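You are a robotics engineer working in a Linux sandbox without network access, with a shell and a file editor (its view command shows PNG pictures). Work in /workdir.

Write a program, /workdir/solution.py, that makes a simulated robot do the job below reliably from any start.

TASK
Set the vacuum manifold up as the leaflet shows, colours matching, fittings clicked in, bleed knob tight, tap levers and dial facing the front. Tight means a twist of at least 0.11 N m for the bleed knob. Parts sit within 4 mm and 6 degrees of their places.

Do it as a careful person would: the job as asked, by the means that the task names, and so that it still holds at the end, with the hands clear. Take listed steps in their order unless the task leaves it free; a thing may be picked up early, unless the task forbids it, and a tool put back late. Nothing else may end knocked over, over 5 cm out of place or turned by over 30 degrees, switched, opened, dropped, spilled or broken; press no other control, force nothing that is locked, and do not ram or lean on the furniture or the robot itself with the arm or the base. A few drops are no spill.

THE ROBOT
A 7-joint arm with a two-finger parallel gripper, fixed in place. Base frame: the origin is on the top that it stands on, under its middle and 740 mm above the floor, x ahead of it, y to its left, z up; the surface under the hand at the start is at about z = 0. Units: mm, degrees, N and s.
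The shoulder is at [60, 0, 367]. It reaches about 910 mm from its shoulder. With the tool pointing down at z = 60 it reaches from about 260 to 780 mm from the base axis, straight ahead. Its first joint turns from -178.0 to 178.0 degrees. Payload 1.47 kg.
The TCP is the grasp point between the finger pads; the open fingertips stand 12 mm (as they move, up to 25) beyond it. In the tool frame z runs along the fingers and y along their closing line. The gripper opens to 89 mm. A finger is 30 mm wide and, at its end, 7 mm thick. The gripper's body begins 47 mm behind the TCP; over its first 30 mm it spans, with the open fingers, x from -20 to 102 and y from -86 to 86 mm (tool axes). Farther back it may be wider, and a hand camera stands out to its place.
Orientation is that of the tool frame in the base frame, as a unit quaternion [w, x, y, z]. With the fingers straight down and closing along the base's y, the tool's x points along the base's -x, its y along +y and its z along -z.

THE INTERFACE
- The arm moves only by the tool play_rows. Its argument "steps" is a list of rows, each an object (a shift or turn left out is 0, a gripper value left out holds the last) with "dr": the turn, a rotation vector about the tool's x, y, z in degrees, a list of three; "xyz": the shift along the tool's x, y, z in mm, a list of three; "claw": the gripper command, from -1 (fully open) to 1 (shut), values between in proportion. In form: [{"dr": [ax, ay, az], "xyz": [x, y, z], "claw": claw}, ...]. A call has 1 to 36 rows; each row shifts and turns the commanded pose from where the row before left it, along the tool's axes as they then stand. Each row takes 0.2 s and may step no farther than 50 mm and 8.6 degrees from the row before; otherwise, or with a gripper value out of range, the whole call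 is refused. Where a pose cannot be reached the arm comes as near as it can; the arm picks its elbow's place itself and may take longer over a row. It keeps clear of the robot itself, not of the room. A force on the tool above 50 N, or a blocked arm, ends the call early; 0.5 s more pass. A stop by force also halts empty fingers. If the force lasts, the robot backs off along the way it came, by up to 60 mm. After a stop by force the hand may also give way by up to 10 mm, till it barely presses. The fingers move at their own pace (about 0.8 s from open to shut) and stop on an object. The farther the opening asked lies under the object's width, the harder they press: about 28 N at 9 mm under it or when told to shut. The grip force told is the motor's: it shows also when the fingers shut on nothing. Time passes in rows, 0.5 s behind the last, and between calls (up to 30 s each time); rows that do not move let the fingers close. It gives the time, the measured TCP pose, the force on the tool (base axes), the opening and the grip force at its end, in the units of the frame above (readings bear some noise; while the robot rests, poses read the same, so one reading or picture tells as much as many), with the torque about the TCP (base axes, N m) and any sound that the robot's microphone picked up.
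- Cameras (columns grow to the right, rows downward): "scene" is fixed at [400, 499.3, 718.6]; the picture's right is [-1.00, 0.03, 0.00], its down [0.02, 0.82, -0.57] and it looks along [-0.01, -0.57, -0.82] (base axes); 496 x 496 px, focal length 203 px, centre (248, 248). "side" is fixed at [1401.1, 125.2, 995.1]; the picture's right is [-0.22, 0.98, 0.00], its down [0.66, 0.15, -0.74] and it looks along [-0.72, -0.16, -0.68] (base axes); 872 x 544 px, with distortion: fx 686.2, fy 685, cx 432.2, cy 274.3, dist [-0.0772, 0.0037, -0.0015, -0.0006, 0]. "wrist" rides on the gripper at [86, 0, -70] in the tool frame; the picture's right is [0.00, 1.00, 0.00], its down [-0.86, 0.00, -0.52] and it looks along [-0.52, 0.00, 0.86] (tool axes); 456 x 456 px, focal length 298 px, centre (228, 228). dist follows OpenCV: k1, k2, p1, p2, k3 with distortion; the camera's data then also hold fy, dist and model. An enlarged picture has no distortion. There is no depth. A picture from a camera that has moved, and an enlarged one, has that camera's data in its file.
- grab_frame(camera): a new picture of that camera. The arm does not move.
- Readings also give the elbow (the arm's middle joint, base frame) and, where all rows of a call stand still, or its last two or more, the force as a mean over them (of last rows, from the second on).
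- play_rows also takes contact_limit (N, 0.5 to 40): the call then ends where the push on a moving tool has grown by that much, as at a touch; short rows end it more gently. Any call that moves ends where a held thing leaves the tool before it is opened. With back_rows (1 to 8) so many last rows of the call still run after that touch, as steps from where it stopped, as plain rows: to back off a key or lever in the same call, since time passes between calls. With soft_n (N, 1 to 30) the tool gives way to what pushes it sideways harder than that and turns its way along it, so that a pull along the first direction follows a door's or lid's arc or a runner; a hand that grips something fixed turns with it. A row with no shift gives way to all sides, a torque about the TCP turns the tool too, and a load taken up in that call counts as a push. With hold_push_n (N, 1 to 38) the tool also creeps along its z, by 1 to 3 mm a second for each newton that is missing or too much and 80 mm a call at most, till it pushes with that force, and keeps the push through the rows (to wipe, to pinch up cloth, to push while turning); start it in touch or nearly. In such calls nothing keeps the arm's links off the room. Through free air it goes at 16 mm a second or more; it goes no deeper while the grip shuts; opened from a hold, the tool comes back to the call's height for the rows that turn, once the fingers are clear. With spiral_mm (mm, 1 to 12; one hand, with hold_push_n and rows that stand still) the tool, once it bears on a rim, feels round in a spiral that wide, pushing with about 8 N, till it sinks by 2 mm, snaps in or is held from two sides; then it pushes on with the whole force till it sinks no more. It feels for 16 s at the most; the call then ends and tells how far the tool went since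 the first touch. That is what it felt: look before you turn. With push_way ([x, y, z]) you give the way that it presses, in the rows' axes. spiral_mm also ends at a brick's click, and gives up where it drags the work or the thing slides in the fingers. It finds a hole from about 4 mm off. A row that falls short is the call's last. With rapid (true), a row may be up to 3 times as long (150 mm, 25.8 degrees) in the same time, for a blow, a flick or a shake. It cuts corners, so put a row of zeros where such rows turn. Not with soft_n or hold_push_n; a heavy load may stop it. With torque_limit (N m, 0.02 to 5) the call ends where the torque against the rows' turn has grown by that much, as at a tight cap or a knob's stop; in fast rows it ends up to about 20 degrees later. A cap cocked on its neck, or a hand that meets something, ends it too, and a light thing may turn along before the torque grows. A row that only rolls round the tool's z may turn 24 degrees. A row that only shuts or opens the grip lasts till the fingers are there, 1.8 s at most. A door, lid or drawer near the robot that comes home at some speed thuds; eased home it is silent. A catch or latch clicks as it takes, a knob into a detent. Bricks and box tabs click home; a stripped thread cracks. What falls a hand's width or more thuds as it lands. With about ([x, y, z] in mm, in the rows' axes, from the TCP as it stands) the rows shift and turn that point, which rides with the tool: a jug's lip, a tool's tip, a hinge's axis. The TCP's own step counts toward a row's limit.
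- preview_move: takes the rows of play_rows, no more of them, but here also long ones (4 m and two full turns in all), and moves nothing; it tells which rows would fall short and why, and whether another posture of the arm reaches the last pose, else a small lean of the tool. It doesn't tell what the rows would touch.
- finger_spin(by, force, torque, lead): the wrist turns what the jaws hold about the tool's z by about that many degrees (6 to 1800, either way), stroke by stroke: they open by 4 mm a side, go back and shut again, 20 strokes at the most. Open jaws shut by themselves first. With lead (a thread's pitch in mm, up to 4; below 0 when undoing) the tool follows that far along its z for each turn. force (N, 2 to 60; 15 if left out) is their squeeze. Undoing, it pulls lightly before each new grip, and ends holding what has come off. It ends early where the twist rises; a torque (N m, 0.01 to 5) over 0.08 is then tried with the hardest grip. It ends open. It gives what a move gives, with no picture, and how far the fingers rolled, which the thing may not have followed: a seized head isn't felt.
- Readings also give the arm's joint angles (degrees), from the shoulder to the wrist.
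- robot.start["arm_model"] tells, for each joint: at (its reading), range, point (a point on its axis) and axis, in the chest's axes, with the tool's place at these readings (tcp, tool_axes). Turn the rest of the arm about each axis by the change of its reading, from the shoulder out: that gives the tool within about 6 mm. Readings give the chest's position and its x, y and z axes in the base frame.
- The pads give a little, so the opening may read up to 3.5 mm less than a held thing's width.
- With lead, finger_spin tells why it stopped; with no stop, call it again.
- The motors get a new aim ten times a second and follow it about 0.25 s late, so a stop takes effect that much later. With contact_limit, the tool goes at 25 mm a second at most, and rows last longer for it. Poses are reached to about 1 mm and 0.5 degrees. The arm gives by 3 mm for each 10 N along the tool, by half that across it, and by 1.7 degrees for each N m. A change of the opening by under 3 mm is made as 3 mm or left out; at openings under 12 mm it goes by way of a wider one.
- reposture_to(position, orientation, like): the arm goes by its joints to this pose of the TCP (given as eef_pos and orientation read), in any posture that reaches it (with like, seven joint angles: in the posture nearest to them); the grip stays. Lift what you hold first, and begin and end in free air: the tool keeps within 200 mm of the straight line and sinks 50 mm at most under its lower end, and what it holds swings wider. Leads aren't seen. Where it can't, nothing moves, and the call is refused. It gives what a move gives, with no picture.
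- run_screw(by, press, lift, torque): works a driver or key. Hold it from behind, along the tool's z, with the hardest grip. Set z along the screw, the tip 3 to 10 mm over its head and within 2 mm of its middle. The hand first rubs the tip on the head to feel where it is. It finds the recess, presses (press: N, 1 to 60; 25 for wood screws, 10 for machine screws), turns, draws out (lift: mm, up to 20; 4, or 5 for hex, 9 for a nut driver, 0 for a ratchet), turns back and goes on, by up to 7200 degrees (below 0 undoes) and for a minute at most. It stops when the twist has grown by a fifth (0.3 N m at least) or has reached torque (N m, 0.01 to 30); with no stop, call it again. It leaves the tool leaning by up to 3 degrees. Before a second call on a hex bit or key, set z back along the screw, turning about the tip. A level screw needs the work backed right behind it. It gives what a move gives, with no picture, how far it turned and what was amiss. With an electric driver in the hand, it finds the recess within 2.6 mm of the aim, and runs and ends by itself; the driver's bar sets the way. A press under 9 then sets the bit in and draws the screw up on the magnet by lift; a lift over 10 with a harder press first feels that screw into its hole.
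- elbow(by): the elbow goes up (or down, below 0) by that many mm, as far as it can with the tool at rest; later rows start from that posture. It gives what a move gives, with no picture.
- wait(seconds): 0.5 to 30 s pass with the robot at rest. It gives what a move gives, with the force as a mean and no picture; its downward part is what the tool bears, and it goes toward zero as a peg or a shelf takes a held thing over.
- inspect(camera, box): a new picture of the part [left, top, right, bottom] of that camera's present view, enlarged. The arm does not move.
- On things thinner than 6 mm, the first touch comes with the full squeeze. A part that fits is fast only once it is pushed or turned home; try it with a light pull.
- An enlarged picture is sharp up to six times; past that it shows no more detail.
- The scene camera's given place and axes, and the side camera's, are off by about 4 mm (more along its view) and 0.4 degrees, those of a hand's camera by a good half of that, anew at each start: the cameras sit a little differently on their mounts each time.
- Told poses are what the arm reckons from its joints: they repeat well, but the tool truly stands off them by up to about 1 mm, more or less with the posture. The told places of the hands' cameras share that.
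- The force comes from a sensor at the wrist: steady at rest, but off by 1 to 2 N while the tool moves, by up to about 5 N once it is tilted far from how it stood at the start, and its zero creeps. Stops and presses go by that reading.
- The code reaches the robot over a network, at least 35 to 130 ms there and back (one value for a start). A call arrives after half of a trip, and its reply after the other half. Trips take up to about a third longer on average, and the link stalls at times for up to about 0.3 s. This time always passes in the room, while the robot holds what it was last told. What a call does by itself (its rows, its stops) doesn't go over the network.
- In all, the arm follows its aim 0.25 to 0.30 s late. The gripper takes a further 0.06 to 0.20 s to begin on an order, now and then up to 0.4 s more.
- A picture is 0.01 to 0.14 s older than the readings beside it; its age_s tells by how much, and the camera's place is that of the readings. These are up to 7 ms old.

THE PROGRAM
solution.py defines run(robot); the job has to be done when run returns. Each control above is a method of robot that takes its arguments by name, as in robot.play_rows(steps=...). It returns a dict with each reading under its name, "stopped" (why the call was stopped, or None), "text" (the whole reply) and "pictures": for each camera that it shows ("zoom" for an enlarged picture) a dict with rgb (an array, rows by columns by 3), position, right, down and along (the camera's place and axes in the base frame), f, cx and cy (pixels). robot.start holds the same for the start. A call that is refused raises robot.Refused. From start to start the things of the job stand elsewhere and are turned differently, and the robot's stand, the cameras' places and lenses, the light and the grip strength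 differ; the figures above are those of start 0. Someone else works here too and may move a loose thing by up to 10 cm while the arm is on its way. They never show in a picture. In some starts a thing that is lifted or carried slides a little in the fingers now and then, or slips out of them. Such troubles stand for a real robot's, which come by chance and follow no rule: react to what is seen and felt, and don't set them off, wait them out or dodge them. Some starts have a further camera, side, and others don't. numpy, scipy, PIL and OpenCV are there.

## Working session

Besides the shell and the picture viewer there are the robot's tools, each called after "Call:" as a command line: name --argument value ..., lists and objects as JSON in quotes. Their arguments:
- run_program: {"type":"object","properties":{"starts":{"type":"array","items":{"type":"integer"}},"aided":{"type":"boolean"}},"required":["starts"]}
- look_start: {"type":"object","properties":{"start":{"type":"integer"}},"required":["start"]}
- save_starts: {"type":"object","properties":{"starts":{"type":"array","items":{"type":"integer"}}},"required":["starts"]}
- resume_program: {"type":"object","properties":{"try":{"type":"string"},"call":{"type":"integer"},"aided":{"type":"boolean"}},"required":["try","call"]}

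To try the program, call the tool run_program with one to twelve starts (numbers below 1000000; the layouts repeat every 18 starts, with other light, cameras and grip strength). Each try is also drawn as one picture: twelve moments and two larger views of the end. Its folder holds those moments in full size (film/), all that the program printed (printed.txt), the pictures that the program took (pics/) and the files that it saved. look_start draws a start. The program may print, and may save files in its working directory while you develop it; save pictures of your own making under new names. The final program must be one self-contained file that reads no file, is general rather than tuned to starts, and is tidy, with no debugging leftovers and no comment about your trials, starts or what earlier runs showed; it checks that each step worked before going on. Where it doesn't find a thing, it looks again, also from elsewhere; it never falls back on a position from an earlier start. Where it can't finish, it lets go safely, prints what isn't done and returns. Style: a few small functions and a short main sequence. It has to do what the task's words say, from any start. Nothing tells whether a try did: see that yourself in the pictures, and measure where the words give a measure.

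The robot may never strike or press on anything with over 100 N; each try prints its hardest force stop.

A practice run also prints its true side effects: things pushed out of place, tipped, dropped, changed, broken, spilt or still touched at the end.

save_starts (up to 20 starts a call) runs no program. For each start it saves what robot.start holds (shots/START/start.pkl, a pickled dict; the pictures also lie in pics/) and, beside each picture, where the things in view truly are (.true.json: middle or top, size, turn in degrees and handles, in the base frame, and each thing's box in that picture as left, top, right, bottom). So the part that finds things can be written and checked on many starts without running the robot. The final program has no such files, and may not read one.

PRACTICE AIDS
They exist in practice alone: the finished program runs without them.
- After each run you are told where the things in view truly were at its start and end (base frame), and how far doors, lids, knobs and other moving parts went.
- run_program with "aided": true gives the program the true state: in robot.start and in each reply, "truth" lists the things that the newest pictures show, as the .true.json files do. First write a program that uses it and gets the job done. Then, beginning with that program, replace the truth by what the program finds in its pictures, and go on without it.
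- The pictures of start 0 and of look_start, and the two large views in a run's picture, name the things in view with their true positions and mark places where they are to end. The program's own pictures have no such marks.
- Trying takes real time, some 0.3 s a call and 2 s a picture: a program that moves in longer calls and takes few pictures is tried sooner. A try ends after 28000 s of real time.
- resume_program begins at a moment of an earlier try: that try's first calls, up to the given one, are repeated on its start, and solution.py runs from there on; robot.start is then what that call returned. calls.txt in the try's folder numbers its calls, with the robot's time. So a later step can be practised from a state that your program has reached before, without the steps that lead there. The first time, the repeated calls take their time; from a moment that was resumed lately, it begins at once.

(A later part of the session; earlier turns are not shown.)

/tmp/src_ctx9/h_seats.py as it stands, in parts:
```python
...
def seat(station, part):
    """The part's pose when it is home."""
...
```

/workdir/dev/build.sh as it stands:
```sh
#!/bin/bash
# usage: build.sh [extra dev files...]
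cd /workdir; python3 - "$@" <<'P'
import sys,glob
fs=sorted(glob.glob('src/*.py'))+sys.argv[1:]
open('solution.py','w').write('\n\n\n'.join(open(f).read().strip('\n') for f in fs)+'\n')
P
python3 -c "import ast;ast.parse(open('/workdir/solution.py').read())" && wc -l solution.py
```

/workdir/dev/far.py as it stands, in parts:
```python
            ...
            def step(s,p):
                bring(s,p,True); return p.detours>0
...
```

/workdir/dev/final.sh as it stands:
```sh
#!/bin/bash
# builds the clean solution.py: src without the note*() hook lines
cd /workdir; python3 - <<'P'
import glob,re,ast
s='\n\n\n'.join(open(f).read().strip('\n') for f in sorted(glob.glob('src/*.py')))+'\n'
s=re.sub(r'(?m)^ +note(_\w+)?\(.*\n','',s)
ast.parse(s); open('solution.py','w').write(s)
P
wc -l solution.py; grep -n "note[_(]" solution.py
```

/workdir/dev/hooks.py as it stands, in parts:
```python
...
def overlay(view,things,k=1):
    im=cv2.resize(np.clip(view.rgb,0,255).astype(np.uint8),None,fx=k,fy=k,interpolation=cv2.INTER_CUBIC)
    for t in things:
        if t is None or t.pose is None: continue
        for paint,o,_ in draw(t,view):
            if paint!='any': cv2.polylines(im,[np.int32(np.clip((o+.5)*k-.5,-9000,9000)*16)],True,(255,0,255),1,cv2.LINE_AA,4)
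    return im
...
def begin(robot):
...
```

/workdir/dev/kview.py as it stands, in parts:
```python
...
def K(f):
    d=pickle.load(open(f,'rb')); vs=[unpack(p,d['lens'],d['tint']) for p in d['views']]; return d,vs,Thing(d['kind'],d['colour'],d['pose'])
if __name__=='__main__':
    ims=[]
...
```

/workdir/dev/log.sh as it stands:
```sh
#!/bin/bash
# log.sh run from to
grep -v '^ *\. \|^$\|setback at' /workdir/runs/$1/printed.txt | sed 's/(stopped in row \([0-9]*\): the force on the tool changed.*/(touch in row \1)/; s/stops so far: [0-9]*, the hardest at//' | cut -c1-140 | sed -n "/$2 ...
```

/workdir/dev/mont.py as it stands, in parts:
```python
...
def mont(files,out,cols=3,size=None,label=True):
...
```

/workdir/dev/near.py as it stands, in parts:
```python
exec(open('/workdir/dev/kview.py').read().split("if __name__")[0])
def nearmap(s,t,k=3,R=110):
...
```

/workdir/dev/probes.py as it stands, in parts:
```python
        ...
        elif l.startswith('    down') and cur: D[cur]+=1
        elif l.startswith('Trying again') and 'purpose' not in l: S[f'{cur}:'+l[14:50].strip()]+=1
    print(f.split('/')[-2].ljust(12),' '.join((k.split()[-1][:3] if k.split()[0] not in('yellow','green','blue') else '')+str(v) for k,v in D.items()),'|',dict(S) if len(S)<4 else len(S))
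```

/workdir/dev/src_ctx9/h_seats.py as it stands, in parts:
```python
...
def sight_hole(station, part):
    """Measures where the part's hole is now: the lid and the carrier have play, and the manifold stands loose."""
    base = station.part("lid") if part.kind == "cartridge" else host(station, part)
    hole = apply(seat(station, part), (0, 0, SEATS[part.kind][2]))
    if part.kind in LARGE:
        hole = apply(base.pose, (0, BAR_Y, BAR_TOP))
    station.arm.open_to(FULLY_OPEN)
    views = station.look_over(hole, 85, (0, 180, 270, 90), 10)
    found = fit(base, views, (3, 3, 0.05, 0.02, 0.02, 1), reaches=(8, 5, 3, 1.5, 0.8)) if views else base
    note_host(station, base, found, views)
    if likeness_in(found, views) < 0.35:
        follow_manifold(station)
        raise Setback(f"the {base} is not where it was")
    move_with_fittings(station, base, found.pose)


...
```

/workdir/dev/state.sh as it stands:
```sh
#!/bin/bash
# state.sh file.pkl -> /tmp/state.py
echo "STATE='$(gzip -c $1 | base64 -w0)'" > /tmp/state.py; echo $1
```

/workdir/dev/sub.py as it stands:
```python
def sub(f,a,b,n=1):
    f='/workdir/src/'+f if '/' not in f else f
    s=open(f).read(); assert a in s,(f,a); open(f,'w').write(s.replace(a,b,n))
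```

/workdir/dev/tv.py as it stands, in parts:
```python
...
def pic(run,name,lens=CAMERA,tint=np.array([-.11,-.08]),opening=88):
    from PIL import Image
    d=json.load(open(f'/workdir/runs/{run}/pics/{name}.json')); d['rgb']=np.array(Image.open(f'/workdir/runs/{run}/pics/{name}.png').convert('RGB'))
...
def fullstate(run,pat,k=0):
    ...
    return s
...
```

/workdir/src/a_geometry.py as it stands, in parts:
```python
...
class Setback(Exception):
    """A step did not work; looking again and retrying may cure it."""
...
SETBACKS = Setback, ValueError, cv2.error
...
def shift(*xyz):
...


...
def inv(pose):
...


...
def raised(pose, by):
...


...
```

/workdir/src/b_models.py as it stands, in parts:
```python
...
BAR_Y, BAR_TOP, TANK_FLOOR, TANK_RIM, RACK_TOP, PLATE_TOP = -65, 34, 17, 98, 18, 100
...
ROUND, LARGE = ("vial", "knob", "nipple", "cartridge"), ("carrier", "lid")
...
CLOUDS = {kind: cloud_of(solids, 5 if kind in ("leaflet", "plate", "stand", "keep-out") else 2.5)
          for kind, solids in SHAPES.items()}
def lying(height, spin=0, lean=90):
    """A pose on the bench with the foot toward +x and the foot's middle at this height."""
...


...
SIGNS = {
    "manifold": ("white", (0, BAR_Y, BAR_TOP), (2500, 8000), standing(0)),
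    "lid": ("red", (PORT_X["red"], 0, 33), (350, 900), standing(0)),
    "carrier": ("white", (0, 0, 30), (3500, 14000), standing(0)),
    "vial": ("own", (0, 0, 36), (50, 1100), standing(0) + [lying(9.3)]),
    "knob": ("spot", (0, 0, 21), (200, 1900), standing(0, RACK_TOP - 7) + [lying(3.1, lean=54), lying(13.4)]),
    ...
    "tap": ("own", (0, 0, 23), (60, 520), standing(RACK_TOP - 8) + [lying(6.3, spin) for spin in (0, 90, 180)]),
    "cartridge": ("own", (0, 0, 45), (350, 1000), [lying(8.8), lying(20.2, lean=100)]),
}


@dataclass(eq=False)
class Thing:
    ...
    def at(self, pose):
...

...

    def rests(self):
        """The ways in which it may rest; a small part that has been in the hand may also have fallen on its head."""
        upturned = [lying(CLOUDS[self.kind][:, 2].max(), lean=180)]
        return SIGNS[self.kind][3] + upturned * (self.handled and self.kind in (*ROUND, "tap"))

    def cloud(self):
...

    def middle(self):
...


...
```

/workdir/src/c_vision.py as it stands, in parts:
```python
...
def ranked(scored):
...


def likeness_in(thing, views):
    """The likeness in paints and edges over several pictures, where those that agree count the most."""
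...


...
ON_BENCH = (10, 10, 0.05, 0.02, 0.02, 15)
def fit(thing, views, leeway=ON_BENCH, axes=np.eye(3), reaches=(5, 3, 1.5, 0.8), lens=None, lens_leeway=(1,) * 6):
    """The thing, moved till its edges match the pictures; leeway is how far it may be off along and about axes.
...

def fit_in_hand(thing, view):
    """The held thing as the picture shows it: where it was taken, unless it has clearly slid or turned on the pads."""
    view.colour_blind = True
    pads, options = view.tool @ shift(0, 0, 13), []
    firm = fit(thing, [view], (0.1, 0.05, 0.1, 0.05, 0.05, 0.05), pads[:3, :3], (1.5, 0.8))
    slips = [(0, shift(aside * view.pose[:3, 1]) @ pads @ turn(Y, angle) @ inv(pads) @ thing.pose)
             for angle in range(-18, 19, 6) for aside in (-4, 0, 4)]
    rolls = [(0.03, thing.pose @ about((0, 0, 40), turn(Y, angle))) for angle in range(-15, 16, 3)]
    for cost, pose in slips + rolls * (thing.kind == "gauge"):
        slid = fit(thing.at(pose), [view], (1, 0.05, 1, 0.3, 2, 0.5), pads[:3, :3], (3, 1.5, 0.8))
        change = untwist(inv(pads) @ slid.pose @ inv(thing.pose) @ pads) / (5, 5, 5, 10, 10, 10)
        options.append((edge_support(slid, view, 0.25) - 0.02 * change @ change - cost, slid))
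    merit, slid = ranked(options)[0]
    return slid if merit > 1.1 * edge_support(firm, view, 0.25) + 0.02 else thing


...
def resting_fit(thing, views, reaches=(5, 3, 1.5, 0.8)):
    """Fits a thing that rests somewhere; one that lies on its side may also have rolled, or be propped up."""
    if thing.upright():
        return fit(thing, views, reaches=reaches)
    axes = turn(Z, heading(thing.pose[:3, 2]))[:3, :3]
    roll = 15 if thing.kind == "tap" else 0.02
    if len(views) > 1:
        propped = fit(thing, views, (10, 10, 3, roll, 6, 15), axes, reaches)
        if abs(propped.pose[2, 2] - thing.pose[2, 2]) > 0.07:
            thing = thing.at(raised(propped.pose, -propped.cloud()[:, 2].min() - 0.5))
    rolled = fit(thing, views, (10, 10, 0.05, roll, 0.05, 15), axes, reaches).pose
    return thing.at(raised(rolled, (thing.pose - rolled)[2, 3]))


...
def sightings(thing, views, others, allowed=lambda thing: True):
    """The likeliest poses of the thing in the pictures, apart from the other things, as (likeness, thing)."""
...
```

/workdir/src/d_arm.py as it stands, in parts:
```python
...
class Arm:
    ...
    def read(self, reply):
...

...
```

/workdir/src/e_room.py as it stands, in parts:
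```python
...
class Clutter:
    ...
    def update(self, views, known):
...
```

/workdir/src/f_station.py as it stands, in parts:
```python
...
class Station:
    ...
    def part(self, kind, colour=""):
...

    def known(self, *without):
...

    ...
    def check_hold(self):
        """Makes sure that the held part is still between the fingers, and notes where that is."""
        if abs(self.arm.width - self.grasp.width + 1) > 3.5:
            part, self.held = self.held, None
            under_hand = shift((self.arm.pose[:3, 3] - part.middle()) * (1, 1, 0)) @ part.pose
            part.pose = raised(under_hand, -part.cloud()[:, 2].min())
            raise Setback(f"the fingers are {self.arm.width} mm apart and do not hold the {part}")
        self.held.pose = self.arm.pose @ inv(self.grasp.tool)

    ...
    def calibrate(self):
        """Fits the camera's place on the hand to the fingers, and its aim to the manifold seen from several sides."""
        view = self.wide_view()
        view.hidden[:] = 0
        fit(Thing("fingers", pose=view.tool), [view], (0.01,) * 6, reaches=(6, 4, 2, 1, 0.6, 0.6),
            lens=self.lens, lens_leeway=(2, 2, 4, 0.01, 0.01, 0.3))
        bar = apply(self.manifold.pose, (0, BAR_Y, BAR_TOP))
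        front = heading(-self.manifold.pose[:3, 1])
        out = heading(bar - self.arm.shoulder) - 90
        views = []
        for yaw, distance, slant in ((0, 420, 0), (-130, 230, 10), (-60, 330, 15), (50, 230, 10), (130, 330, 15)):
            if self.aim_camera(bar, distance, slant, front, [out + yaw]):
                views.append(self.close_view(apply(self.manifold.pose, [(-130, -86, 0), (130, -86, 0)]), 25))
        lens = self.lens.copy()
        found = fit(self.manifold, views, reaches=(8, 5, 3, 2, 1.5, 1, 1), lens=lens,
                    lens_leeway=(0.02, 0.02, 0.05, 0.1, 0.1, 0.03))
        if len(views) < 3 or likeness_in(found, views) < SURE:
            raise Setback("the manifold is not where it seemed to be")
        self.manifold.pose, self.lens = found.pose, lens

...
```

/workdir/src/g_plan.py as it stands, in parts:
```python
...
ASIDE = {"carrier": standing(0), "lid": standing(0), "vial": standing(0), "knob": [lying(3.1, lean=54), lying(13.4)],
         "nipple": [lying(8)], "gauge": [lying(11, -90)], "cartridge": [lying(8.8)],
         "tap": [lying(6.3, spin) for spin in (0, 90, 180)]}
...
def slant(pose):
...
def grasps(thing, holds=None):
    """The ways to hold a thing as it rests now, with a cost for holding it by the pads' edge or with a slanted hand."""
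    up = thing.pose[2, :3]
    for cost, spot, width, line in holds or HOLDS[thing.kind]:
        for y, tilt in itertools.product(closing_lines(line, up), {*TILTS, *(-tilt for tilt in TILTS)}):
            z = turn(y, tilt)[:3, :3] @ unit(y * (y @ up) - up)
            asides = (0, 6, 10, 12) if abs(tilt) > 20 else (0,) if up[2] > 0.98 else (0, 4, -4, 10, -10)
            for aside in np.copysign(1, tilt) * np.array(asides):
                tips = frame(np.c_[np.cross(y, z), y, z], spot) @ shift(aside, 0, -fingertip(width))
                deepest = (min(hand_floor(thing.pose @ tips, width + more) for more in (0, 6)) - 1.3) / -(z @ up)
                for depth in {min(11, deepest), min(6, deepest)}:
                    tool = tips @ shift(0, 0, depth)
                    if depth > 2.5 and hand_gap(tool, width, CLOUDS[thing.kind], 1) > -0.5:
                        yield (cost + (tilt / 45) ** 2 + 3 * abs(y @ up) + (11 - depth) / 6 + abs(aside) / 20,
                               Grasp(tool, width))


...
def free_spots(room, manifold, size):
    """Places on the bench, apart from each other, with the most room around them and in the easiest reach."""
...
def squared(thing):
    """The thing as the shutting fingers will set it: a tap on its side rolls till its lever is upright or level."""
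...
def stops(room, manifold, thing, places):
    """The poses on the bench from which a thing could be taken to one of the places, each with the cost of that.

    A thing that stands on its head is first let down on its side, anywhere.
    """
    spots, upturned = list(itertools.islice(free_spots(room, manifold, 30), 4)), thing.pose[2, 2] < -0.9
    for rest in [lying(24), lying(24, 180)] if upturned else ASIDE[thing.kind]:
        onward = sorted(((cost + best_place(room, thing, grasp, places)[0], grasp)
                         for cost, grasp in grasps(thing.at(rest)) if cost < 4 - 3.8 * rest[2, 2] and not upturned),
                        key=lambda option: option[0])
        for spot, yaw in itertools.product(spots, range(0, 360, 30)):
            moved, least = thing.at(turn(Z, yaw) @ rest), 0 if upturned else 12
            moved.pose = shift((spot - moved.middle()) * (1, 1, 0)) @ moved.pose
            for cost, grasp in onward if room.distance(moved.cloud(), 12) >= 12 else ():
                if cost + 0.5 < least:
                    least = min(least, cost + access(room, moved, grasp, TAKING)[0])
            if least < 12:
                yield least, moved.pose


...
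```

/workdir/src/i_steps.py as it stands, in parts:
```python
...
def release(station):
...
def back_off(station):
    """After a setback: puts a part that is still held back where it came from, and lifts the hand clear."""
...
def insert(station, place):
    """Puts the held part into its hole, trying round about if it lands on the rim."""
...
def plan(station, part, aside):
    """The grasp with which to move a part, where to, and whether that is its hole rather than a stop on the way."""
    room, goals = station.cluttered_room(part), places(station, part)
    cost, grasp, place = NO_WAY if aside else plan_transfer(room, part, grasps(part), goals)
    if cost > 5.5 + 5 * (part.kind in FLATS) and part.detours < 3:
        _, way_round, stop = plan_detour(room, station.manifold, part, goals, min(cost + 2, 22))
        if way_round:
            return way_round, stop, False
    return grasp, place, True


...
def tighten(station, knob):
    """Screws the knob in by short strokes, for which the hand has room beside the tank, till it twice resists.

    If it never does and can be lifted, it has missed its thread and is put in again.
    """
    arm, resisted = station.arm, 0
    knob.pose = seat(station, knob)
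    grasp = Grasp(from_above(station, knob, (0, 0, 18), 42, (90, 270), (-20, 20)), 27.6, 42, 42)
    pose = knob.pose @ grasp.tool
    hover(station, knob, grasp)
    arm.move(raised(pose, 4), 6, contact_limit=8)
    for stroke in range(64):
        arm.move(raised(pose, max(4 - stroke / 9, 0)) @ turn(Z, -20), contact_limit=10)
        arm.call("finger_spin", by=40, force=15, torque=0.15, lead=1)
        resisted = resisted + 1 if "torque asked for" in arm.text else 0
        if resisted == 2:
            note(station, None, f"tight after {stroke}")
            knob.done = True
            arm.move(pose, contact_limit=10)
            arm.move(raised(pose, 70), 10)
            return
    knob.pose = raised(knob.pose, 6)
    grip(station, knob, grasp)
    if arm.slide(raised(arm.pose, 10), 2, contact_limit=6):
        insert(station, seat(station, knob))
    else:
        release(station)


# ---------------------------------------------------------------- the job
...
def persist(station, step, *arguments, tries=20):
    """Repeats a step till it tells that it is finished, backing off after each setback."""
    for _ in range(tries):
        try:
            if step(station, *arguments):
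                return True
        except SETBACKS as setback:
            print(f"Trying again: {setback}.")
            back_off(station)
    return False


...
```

View /tmp/m.png

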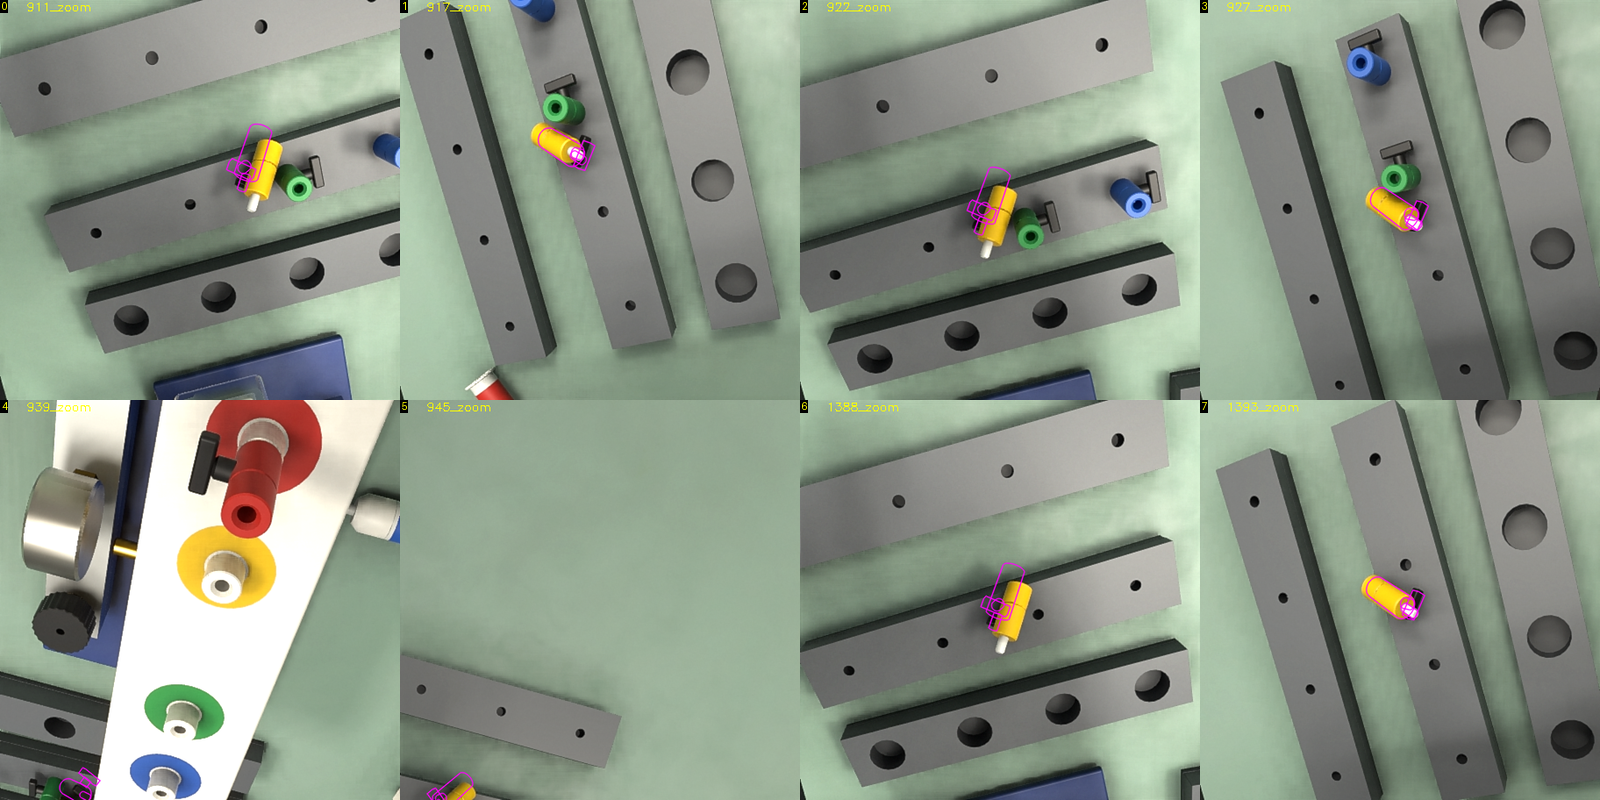

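```bash
cd /workdir; cp -r src dev/src_045; python3 - <<'P'
exec(open('/workdir/dev/sub.py').read())
sub('b_models.py','''    def rests(self):
        """The ways in which it may rest; a small part that has been in the hand may also have fallen on its head."""
        upturned = [lying(CLOUDS[self.kind][:, 2].max(), lean=180)]
        return SIGNS[self.kind][3] + upturned * (self.handled and self.kind in (*ROUND, "tap"))
''','''    def level(self):
        """The height of what it lies on: the bench or a rack."""
        return RACK_TOP if self.cloud()[:, 2].min() > RACK_TOP - 4 else 0

    def set_on(self, level):
        return self.at(raised(self.pose, level - self.cloud()[:, 2].min()))

    def rests(self):
        """The ways in which it may rest; a small part that has been in the hand may have fallen, also onto a rack."""
        usual = SIGNS[self.kind][3]
        if not self.handled or self.kind in LARGE:
            return usual
        rests = usual + [self.at(lying(0, spin, lean)).set_on(0).pose for spin, lean in FALLEN.get(self.kind, ())]
        return rests + [raised(rest, RACK_TOP) for rest in rests if self.at(rest).cloud()[:, 2].min() < 4]
''')
sub('b_models.py','''    "cartridge": ("own", (0, 0, 45), (350, 1000), [lying(8.8), lying(20.2, lean=100)]),
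}
''','''    "cartridge": ("own", (0, 0, 45), (350, 1000), [lying(8.8), lying(20.2, lean=100)]),
}
# How else a part may come to rest when it falls, as its spin and lean: on its head, or a tap on its lever.
FALLEN = {**dict.fromkeys(ROUND, [(0, 180)]), "tap": [(0, 180), (-90, 121), (-90, 46)]}
''')
sub('c_vision.py','thing = thing.at(raised(propped.pose, -propped.cloud()[:, 2].min() - 0.5))','thing = propped.set_on(thing.level() - 0.5)')
sub('f_station.py','''            under_hand = shift((self.arm.pose[:3, 3] - part.middle()) * (1, 1, 0)) @ part.pose
            part.pose = raised(under_hand, -part.cloud()[:, 2].min())
''','''            part.pose = shift((self.arm.pose[:3, 3] - part.middle()) * (1, 1, 0)) @ part.set_on(0).pose
''')
sub('g_plan.py','''    up = thing.pose[2, :3]
    for cost, spot, width, line in holds''','''    up, floor = thing.pose[2, :3], thing.level() + 1.3
    for cost, spot, width, line in holds''')
sub('g_plan.py','for more in (0, 6)) - 1.3) / -(z @ up)','for more in (0, 6)) - floor) / -(z @ up)')
sub('c_vision.py','''def fit_in_hand(thing, view):''','''def fit_lengthwise(thing, views, leeway=ON_BENCH):
    """Fits a long thing from several places along its length, since its long edges match at all of them."""
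    options = []
    for x in range(-48, 49, 12):
        found = fit(thing.at(thing.pose @ shift(x, 0, 0)), views, leeway, reaches=(8, 5, 3, 1.5, 0.8))
        options.append((likeness_in(found, views) * (1 if x else 1.15), found))
    return ranked(options)[0][1]


def fit_in_hand(thing, view):''')
sub('f_station.py','found = fit(self.manifold, views, reaches=(8, 5, 3, 2, 1.5, 1, 1), lens=lens,','found = fit(fit_lengthwise(self.manifold, views), views, reaches=(8, 5, 3, 2, 1.5, 1, 1), lens=lens,')
sub('h_seats.py','found = fit(base, views, (3, 3, 0.05, 0.02, 0.02, 1), reaches=(8, 5, 3, 1.5, 0.8)) if views else base','found = fit_lengthwise(base, views, (3, 3, 0.05, 0.02, 0.02, 1)) if views else base')
sub('i_steps.py','''    """Repeats a step till it tells that it is finished, backing off after each setback."""
    for _ in range(tries):
        try:
            if step(station, *arguments):
                return True
        except SETBACKS as setback:
            print(f"Trying again: {setback}.")
            back_off(station)
    return False
''','''    """Repeats a step till it tells that it is finished, backing off after each setback, unless one keeps recurring."""
    setbacks = []
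    for _ in range(tries):
        try:
            if step(station, *arguments):
                return True
        except SETBACKS as setback:
            print(f"Setback: {setback}.")
            back_off(station)
            setbacks.append(str(setback))
            if setbacks.count(str(setback)) > 6:
                break
    return False
''')
sub('i_steps.py','''        insert(station, seat(station, knob))
    else:
        release(station)
''','''        insert(station, seat(station, knob))
    else:
        release(station)
    raise Setback("the knob is not tight yet")
''')
P
sed -i "s/l.startswith('Trying again')/l.startswith(('Trying again','Setback'))/" dev/probes.py
cat > /tmp/t53.py <<'P'
exec(open('/workdir/dev/lib.py').read())
run='045_start66'
s=fullstate(run,'green_tap'); t=s.part('tap','yellow'); t.handled=True
for r in t.rests(): print(r[2,:3].round(2),'%.1f'%t.at(r).cloud()[:,2].min())
ims=[]
for names,st in ((['911_zoom','917_zoom'],'yellow_tap'),(['1388_zoom','1393_zoom'],'green_tap')):
    s=fullstate(run,st); t=s.part('tap','yellow'); t.handled=True
    V=[pic(run,n,s.lens,s.tint) for n in names]; t0=time.time()
    S=sightings(t,V,s.known(t),s.belongs); print('%.1f s'%(time.time()-t0),[(round(a,2),b.middle().round().tolist(),b.pose[2,:3].round(2).tolist()) for a,b in S[:4]])
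    t.pose=S[0][1].pose; ims+=[overlay(v,[t]) for v in V]; s.clutter.update(V,s.known())
    t.pose=squared(t).pose; why(s,t); t0=time.time()
    g,place,direct=plan(s,t,False); print('plan',None if g is None else (g.width,g.wide,direct,round(slant(t.pose@g.tool)),round(slant(place@g.tool))),'%.0f s'%(time.time()-t0))
mont(ims,'/tmp/m.png',4,400)
P
rm -f /tmp/m.png; (OMP_NUM_THREADS=1 python3 -u /tmp/t53.py > /tmp/o53.txt 2>&1 &) ; cat > /tmp/t54.py <<'P'
exec(open('/workdir/dev/kview.py').read().replace("__name__=='__main__'","False"))
import random; random.seed(1)
F=[f for f in sorted(glob.glob('/workdir/runs/04[25]*/k*host_*.pkl')) if 'start72' not in f]; random.shuffle(F)
F=sorted(glob.glob('/workdir/runs/045_start72/k*host_manifold.pkl'))[:2]+[f for f in F if 'manifold' in f][:45]+[f for f in F if 'carrier' in f][:15]+[f for f in F if 'lid' in f][:15]
t0=time.time()
for f in F:
    d,vs,t=K(f); o=[]
    for x in range(-48,49,12):
        g=fit(t.at(t.pose@shift(x,0,0)),vs,(3,3,.05,.02,.02,1),reaches=(8,5,3,1.5,.8)); o.append(((inv(t.pose)@g.pose)[0,3],likeness_in(g,vs)))
    far=max((l,x) for x,l in o if abs(x-o[4][0])>4)
    print(f[18:-4].ljust(32),'%.2f'%o[4][1],'rival %.2f at %.0f'%far,'ratio %.2f'%(far[0]/o[4][1]),flush=True)
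print((time.time()-t0)/len(F))
P
OMP_NUM_THREADS=1 timeout 400 python3 -u /tmp/t54.py > /tmp/o54.txt; sort -k8 -n /tmp/o54.txt | tail -8; wc -l /tmp/o54.txt; tail -1 /tmp/o54.txt; cat /tmp/o53.txt
```

```text
start64/k0689_host_manifold      0.61 rival 0.55 at -8 ratio 0.91
start65/k0645_host_manifold      0.64 rival 0.58 at -10 ratio 0.91
start73/k0572_host_manifold      0.62 rival 0.57 at -10 ratio 0.91
start64/k0865_host_manifold      0.63 rival 0.58 at -31 ratio 0.92
start73/k0612_host_manifold      0.63 rival 0.58 at -30 ratio 0.92
start62/k0649_host_manifold      0.61 rival 0.56 at -8 ratio 0.93
start72/k0087_host_manifold      0.64 rival 0.86 at 23 ratio 1.34
start72/k0228_host_manifold      0.65 rival 0.90 at 23 ratio 1.38
78 /tmp/o54.txt
1.4824068391477907
[0. 0. 1.] 10.0
[1. 0. 0.] -0.9
[ 0. -1.  0.] 0.1
[-1. -0.  0.] -0.9
[ 0.  0. -1.] 0.0
[ 0.    0.86 -0.52] 0.0
[0.   0.72 0.69] 0.0
[1. 0. 0.] 17.1
[ 0. -1.  0.] 18.1
[-1. -0.  0.] 17.1
[ 0.  0. -1.] 18.0
[ 0.    0.86 -0.52] 18.0
[0.   0.72 0.69] 18.0
3.9 s [(np.float64(0.88), [656.0, -264.0, 28.0], [-0.03, 0.86, -0.51]), (np.float64(0.62), [658.0, -267.0, 30.0], [0.08, 0.97, 0.25]), (np.float64(0.57), [660.0, -269.0, 10.0], [0.05, 0.86, -0.51]), (np.float64(0.56), [651.0, -266.0, 21.0], [-0.74, 0.68, 0.0])]
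yellow tap [ 656. -264.   28.] r 652 axis vs radial -58 {('blocked', 12.6): 192, ('blocked', 14.6): 78}
plan None 9 s
3.9 s [(np.float64(0.9), [656.0, -264.0, 28.0], [-0.02, 0.86, -0.51]), (np.float64(0.74), [659.0, -264.0, 28.0], [0.5, 0.68, -0.53]), (np.float64(0.74), [660.0, -264.0, 29.0], [0.67, 0.54, -0.5]), (np.float64(0.65), [652.0, -265.0, 29.0], [-0.67, 0.51, -0.54])]
yellow tap [ 656. -264.   28.] r 652 axis vs radial -59 {('OK', 12.6): 124, ('ik', 12.6): 48, ('arm', 12.6): 7, ('blocked', 12.6): 13, ('OK', 14.6): 52, ('ik', 14.6): 15, ('blocked', 14.6): 9, ('arm', 14.6): 2}
plan None 8 s
```

View /tmp/m.png

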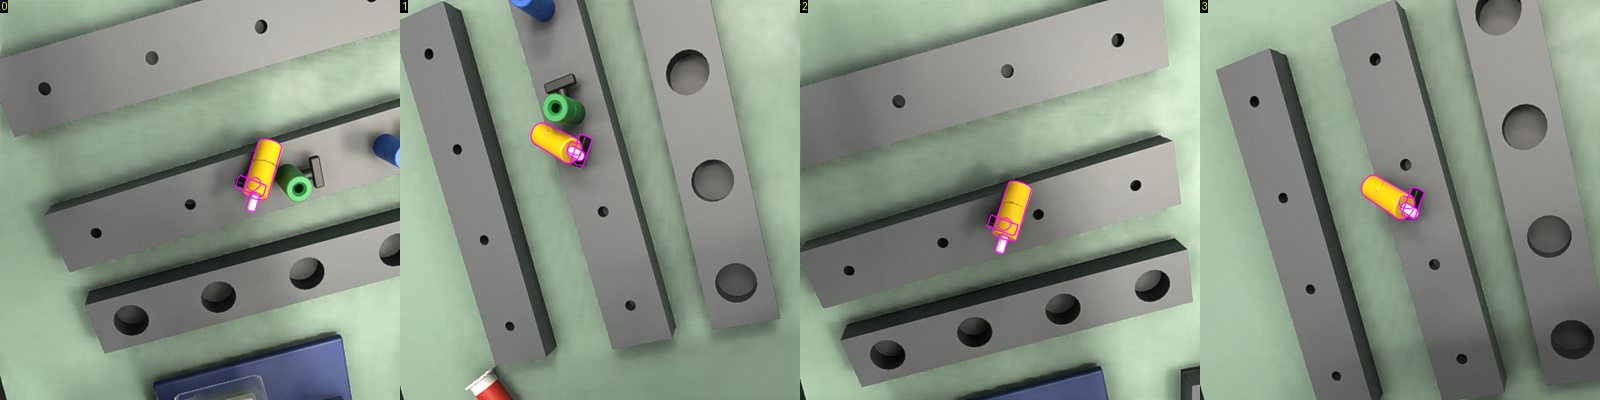

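```bash
cd /workdir; python3 - <<'P'
exec(open('/workdir/dev/sub.py').read())
sub('g_plan.py','''    A thing that stands on its head is first let down on its side, anywhere.
    """
    spots, upturned = list(itertools.islice(free_spots(room, manifold, 30), 4)), thing.pose[2, 2] < -0.9
    for rest in [lying(24), lying(24, 180)] if upturned else ASIDE[thing.kind]:
''','''    A thing that rests on its head is first let down on its side, or a tap on its lever and foot, anywhere.
    """
    spots, is_tap = list(itertools.islice(free_spots(room, manifold, 30), 4)), thing.kind == "tap"
    upturned = thing.pose[2, 2] < (-0.3 if is_tap else -0.9)
    for rest in [lying(24), lying(24, 180)] + [lying(1.7, -90, 46)] * is_tap if upturned else ASIDE[thing.kind]:
''')
P
cat >> /tmp/t53.py <<'P'
t.pose=place; t.detours=1; why(s,t); g,place,direct=plan(s,t,False); print('plan2',None if g is None else (g.width,g.wide,direct,round(slant(t.pose@g.tool)),round(slant(place@g.tool))))
s=fullstate(run,'yellow_tap'); t=s.part('tap','yellow'); t.handled=True
V=[pic(run,n,s.lens,s.tint) for n in ['911_zoom','917_zoom']]; t.pose=sightings(t,V,s.known(t),s.belongs)[0][1].pose; s.clutter.update(V,s.known())
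u=s.part('tap','green'); why(s,u); g,place,direct=plan(s,u,True); print('green aside',None if g is None else (g.width,g.wide,direct,round(slant(u.pose@g.tool)),round(slant(place@g.tool))))
P
OMP_NUM_THREADS=1 python3 -u /tmp/t53.py | tail -9 | cut -c1-250; grep -n "setback at" runs/045_start66/printed.txt | head -2
```

```text
yellow tap [ 656. -264.   28.] r 652 axis vs radial -58 {('blocked', 12.6): 192, ('blocked', 14.6): 78}
plan None 2 s
3.9 s [(np.float64(0.9), [656.0, -264.0, 28.0], [-0.02, 0.86, -0.51]), (np.float64(0.74), [659.0, -264.0, 28.0], [0.5, 0.68, -0.53]), (np.float64(0.74), [660.0, -264.0, 29.0], [0.67, 0.54, -0.5]), (np.float64(0.65), [652.0, -265.0, 29.0], [-0.67, 0.5
yellow tap [ 656. -264.   28.] r 652 axis vs radial -59 {('OK', 12.6): 124, ('ik', 12.6): 48, ('arm', 12.6): 7, ('blocked', 12.6): 13, ('OK', 14.6): 52, ('ik', 14.6): 15, ('blocked', 14.6): 9, ('arm', 14.6): 2}
plan (12.6, 26.6, False, 15, 60) 3 s
yellow tap [ 362. -290.   10.] r 419 axis vs radial -136 {('OK', 12.6): 1764, ('ik', 12.6): 429, ('blocked', 12.6): 29, ('OK', 14.6): 75, ('ik', 14.6): 11}
plan2 (12.6, 26.6, True, 8, 38)
green tap [ 638. -276.   27.] r 640 axis vs radial 139 {('blocked', 22): 306, ('blocked', 12.6): 2470, ('OK', 12.6): 454, ('ik', 12.6): 304, ('arm', 12.6): 4, ('blocked', 14.6): 264, ('OK', 14.6): 32, ('ik', 14.6): 4, ('rise', 12.6): 6}
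green aside (14.6, 28.6, False, 52, 38)
117:  (setback at #835)
130:  (setback at #1021)
```

```bash
cd /workdir; dev/state.sh runs/045_start66/state_0804_yellow_tap.pkl; cat > /tmp/r.py <<'P'
def run(robot):
    import traceback
    st=begin(robot); st.arm.robot.n=835; part=st.part('tap','yellow'); part.handled=True
    try:
        back_off(st)
        for p in (part,st.part('tap','green')): print(p,persist(st,advance,p,tries=10))
    except Exception: traceback.print_exc(file=__import__('sys').stdout)
    print('\n'*3000,'calls',st.arm.robot.n)
P
dev/build.sh dev/hooks.py /tmp/state.py /tmp/r.py
```

```text
runs/045_start66/state_0804_yellow_tap.pkl
1916 solution.py
```

Call:
resume_program --try "045_start66" --call 835

```text
start 66: the program ran to its end; ended at 1898 s after 313 calls; force stops 0; side effects: none; picture: runs/046_start66/film.png
truly, at the start (base frame, mm): vial carrier middle [241.0, 88.0, 38.0], turned 41.0 degrees; manifold lid middle [307.0, 21.0, 22.0], turned 48.0 degrees; red vial middle [677.0, -449.0, 30.0], turned -154.0 degrees; yellow vial middle [601.0, -375.0, 30.0], turned -20.0 degrees; green vial middle [750.0, -350.0, 30.0], turned -150.0 degrees; blue vial middle [360.0, -251.0, 30.0], turned 70.0 degrees; red tap middle [710.0, -197.0, 28.0], turned -43.0 degrees; red cartridge middle [825.0, -218.0, 9.0], turned 69.0 degrees; yellow tap middle [674.0, -235.0, 28.0], turned -43.0 degrees; yellow cartridge middle [505.0, -446.0, 9.0], turned -137.0 degrees; green tap middle [638.0, -273.0, 28.0], turned -43.0 degrees; green cartridge middle [832.0, -173.0, 9.0], turned 14.0 degrees; blue tap middle [602.0, -311.0, 28.0], turned -43.0 degrees; blue cartridge middle [566.0, 13.0, 9.0], turned -134.0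 degrees; brass hose nipple middle [291.0, -194.0, 8.0], turned 159.0 degrees; small dial gauge middle [481.0, -410.0, 11.0], turned -168.0 degrees
truly, at the end (base frame, mm): vial carrier middle [517.0, -49.0, 55.0], turned 135.0 degrees; manifold lid middle [516.0, -50.0, 99.0], turned -45.0 degrees; red vial middle [460.0, 8.0, 51.0], turned 71.0 degrees; yellow vial middle [491.0, -24.0, 51.0], turned 57.0 degrees; green vial middle [542.0, -74.0, 51.0], turned 99.0 degrees; blue vial middle [573.0, -106.0, 51.0], turned 159.0 degrees; red tap middle [456.0, 3.0, 130.0], turned -46.0 degrees; red cartridge middle [825.0, -218.0, 9.0], turned 69.0 degrees; yellow tap middle [488.0, -28.0, 130.0], turned -45.0 degrees; yellow cartridge middle [505.0, -446.0, 9.0], turned -137.0 degrees; green tap middle [539.0, -79.0, 130.0], turned -44.0 degrees; green cartridge middle [832.0, -173.0, 9.0], turned 14.0 degrees; blue tap middle [602.0, -310.0, 28.0], turned -44.0 degrees; blue cartridge middle [566.0, 13.0, 9.0], turned -134.0 degrees; brass hose nipple middle [425.0, -48.0, 45.0], turned -89.0 degrees; small dial gauge middle [471.0, -94.0, 53.0], turned -45.0 degrees


















































































































































































































































































































































































































































































































































































































































































































































































































































































































































































































































































































































































































































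





































































































































































































































































































































































































































































































































































































































































































































































































































































































































































































































































































































































































































































































































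 calls 1148
```

```bash
cd /workdir; dev/log.sh 046_start66 "." zzz 70
```

```text
  host lid [ 0.4 -0.4  0.1] lik 0.93 2
green tap #876 DETOUR slants 52 38 w 14.6 28.6  lik 0.81 at [244. -74.  27.]
    hover lik 0.79 shown 1.00
    held 0.62 
  host lid [-0.1 -0.1  0.1] lik 0.91 2
yellow tap #924 DETOUR slants 15 60 w 12.6 26.6  lik 0.89 at [248. -53.  28.]
    hover lik 0.81 shown 1.00
    held 0.54 
  host lid [ 0.   0.1 -0. ] lik 0.92 2
yellow tap #963 direct slants 8 38 w 12.6 26.6  lik 0.84 at [  61. -280.   10.]
    hover lik 0.75 shown 1.00
    held 0.68 
    down [0.3 0.4 2.1] F [-0.4 -0.7  1. ] w 12.3 row 6: touch
    seen [-0.8 -0.4  1.7 -0.1  0.9  1.4] lik 0.79 2
    turned [ 0.1 -0.3 -0. ] F [-0.6 -0.4  0.1] w 22.4 
    seen [-0.2 -0.5  1.6 -0.5  0.5  1.5] lik 0.78 2
    pushed to 0.8 lean [0. 0. 0.] SNAP
    seen [ 0.2 -1.1  0.7 -0.4 -1.1  0.6] lik 0.84 2
yellow tap True
  host lid [ 0.2 -0.8  0.3] lik 0.94 2
green tap #1066 direct slants 38 52 w 14.6 28.6  lik 0.82 at [ 165. -236.   11.]
    hover lik 0.85 shown 1.00
    held 0.69 SLID [ 1.1 -1.5 -1.5] 0.88
    down [ 0.2 -0.2  4.3] F [-0.7 -0.8  0.5] w 16.0 row 6: touch
    seen [-1.5  0.   1.8 -0.5  0.6  0.8] lik 0.79 2
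    turned [ 0.7 -0.2  0.7] F [-0.5 -0.1  0.2] w 22.0 
    seen [-0.1 -0.3  2.  -0.1  0.3  1.3] lik 0.76 2
    pushed to 1.0 lean [ 0. -0.  0.] SNAP
    seen [-0.  -0.5  0.5  0.2 -0.1  0.5] lik 0.80 2
green tap True
 calls 1148
```

```bash
cd /workdir; dev/final.sh; python3 dev/lint.py; awk 'length>120{print FNR": "length}' solution.py; grep -n "print(\|open(\|pickle\|time\.\|truth" solution.py; cp solution.py dev/final_A.py; md5sum solution.py; tail -32 solution.py
```

```text
1815 solution.py
once only ['run', '__str__']
undefined {'tries'}
attrs never read set()
167 functions; longest [(26, 'find_edges'), (26, 'outline_samples'), (27, 'tighten'), (30, 'likeness'), (33, 'fit')]
1800:            print(f"Setback: {setback}.")
1815:    print("Not done: " + ", ".join(map(str, to_do)) if to_do else "The manifold is set up.")
6c91d2f93dc355de169b016e36c3ad1a  solution.py
    elif not part.done or offset(station, part)[2] > 3.5:
        (tighten if part.kind == "knob" else push_home)(station, part)
    else:
        part.pose = seat(station, part) @ twist(offset(station, part) * (1, 1, 0, 0, 0, 1) * (part.kind in LARGE))
        return True
    return False


def persist(station, step, *arguments, tries=20):
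    """Repeats a step till it tells that it is finished, backing off after each setback, unless one keeps recurring."""
    setbacks = []
    for _ in range(tries):
        try:
            if step(station, *arguments):
                return True
        except SETBACKS as setback:
            print(f"Setback: {setback}.")
            back_off(station)
            setbacks.append(str(setback))
            if setbacks.count(str(setback)) > 6:
                break
    return False


def run(robot):
    station = Station(robot)
    to_do = list(station.parts)
    if persist(station, Station.take_stock, tries=3):
        while to_do and persist(station, advance, to_do[0]):
            to_do.pop(0)
    back_off(station)
    print("Not done: " + ", ".join(map(str, to_do)) if to_do else "The manifold is set up.")
```

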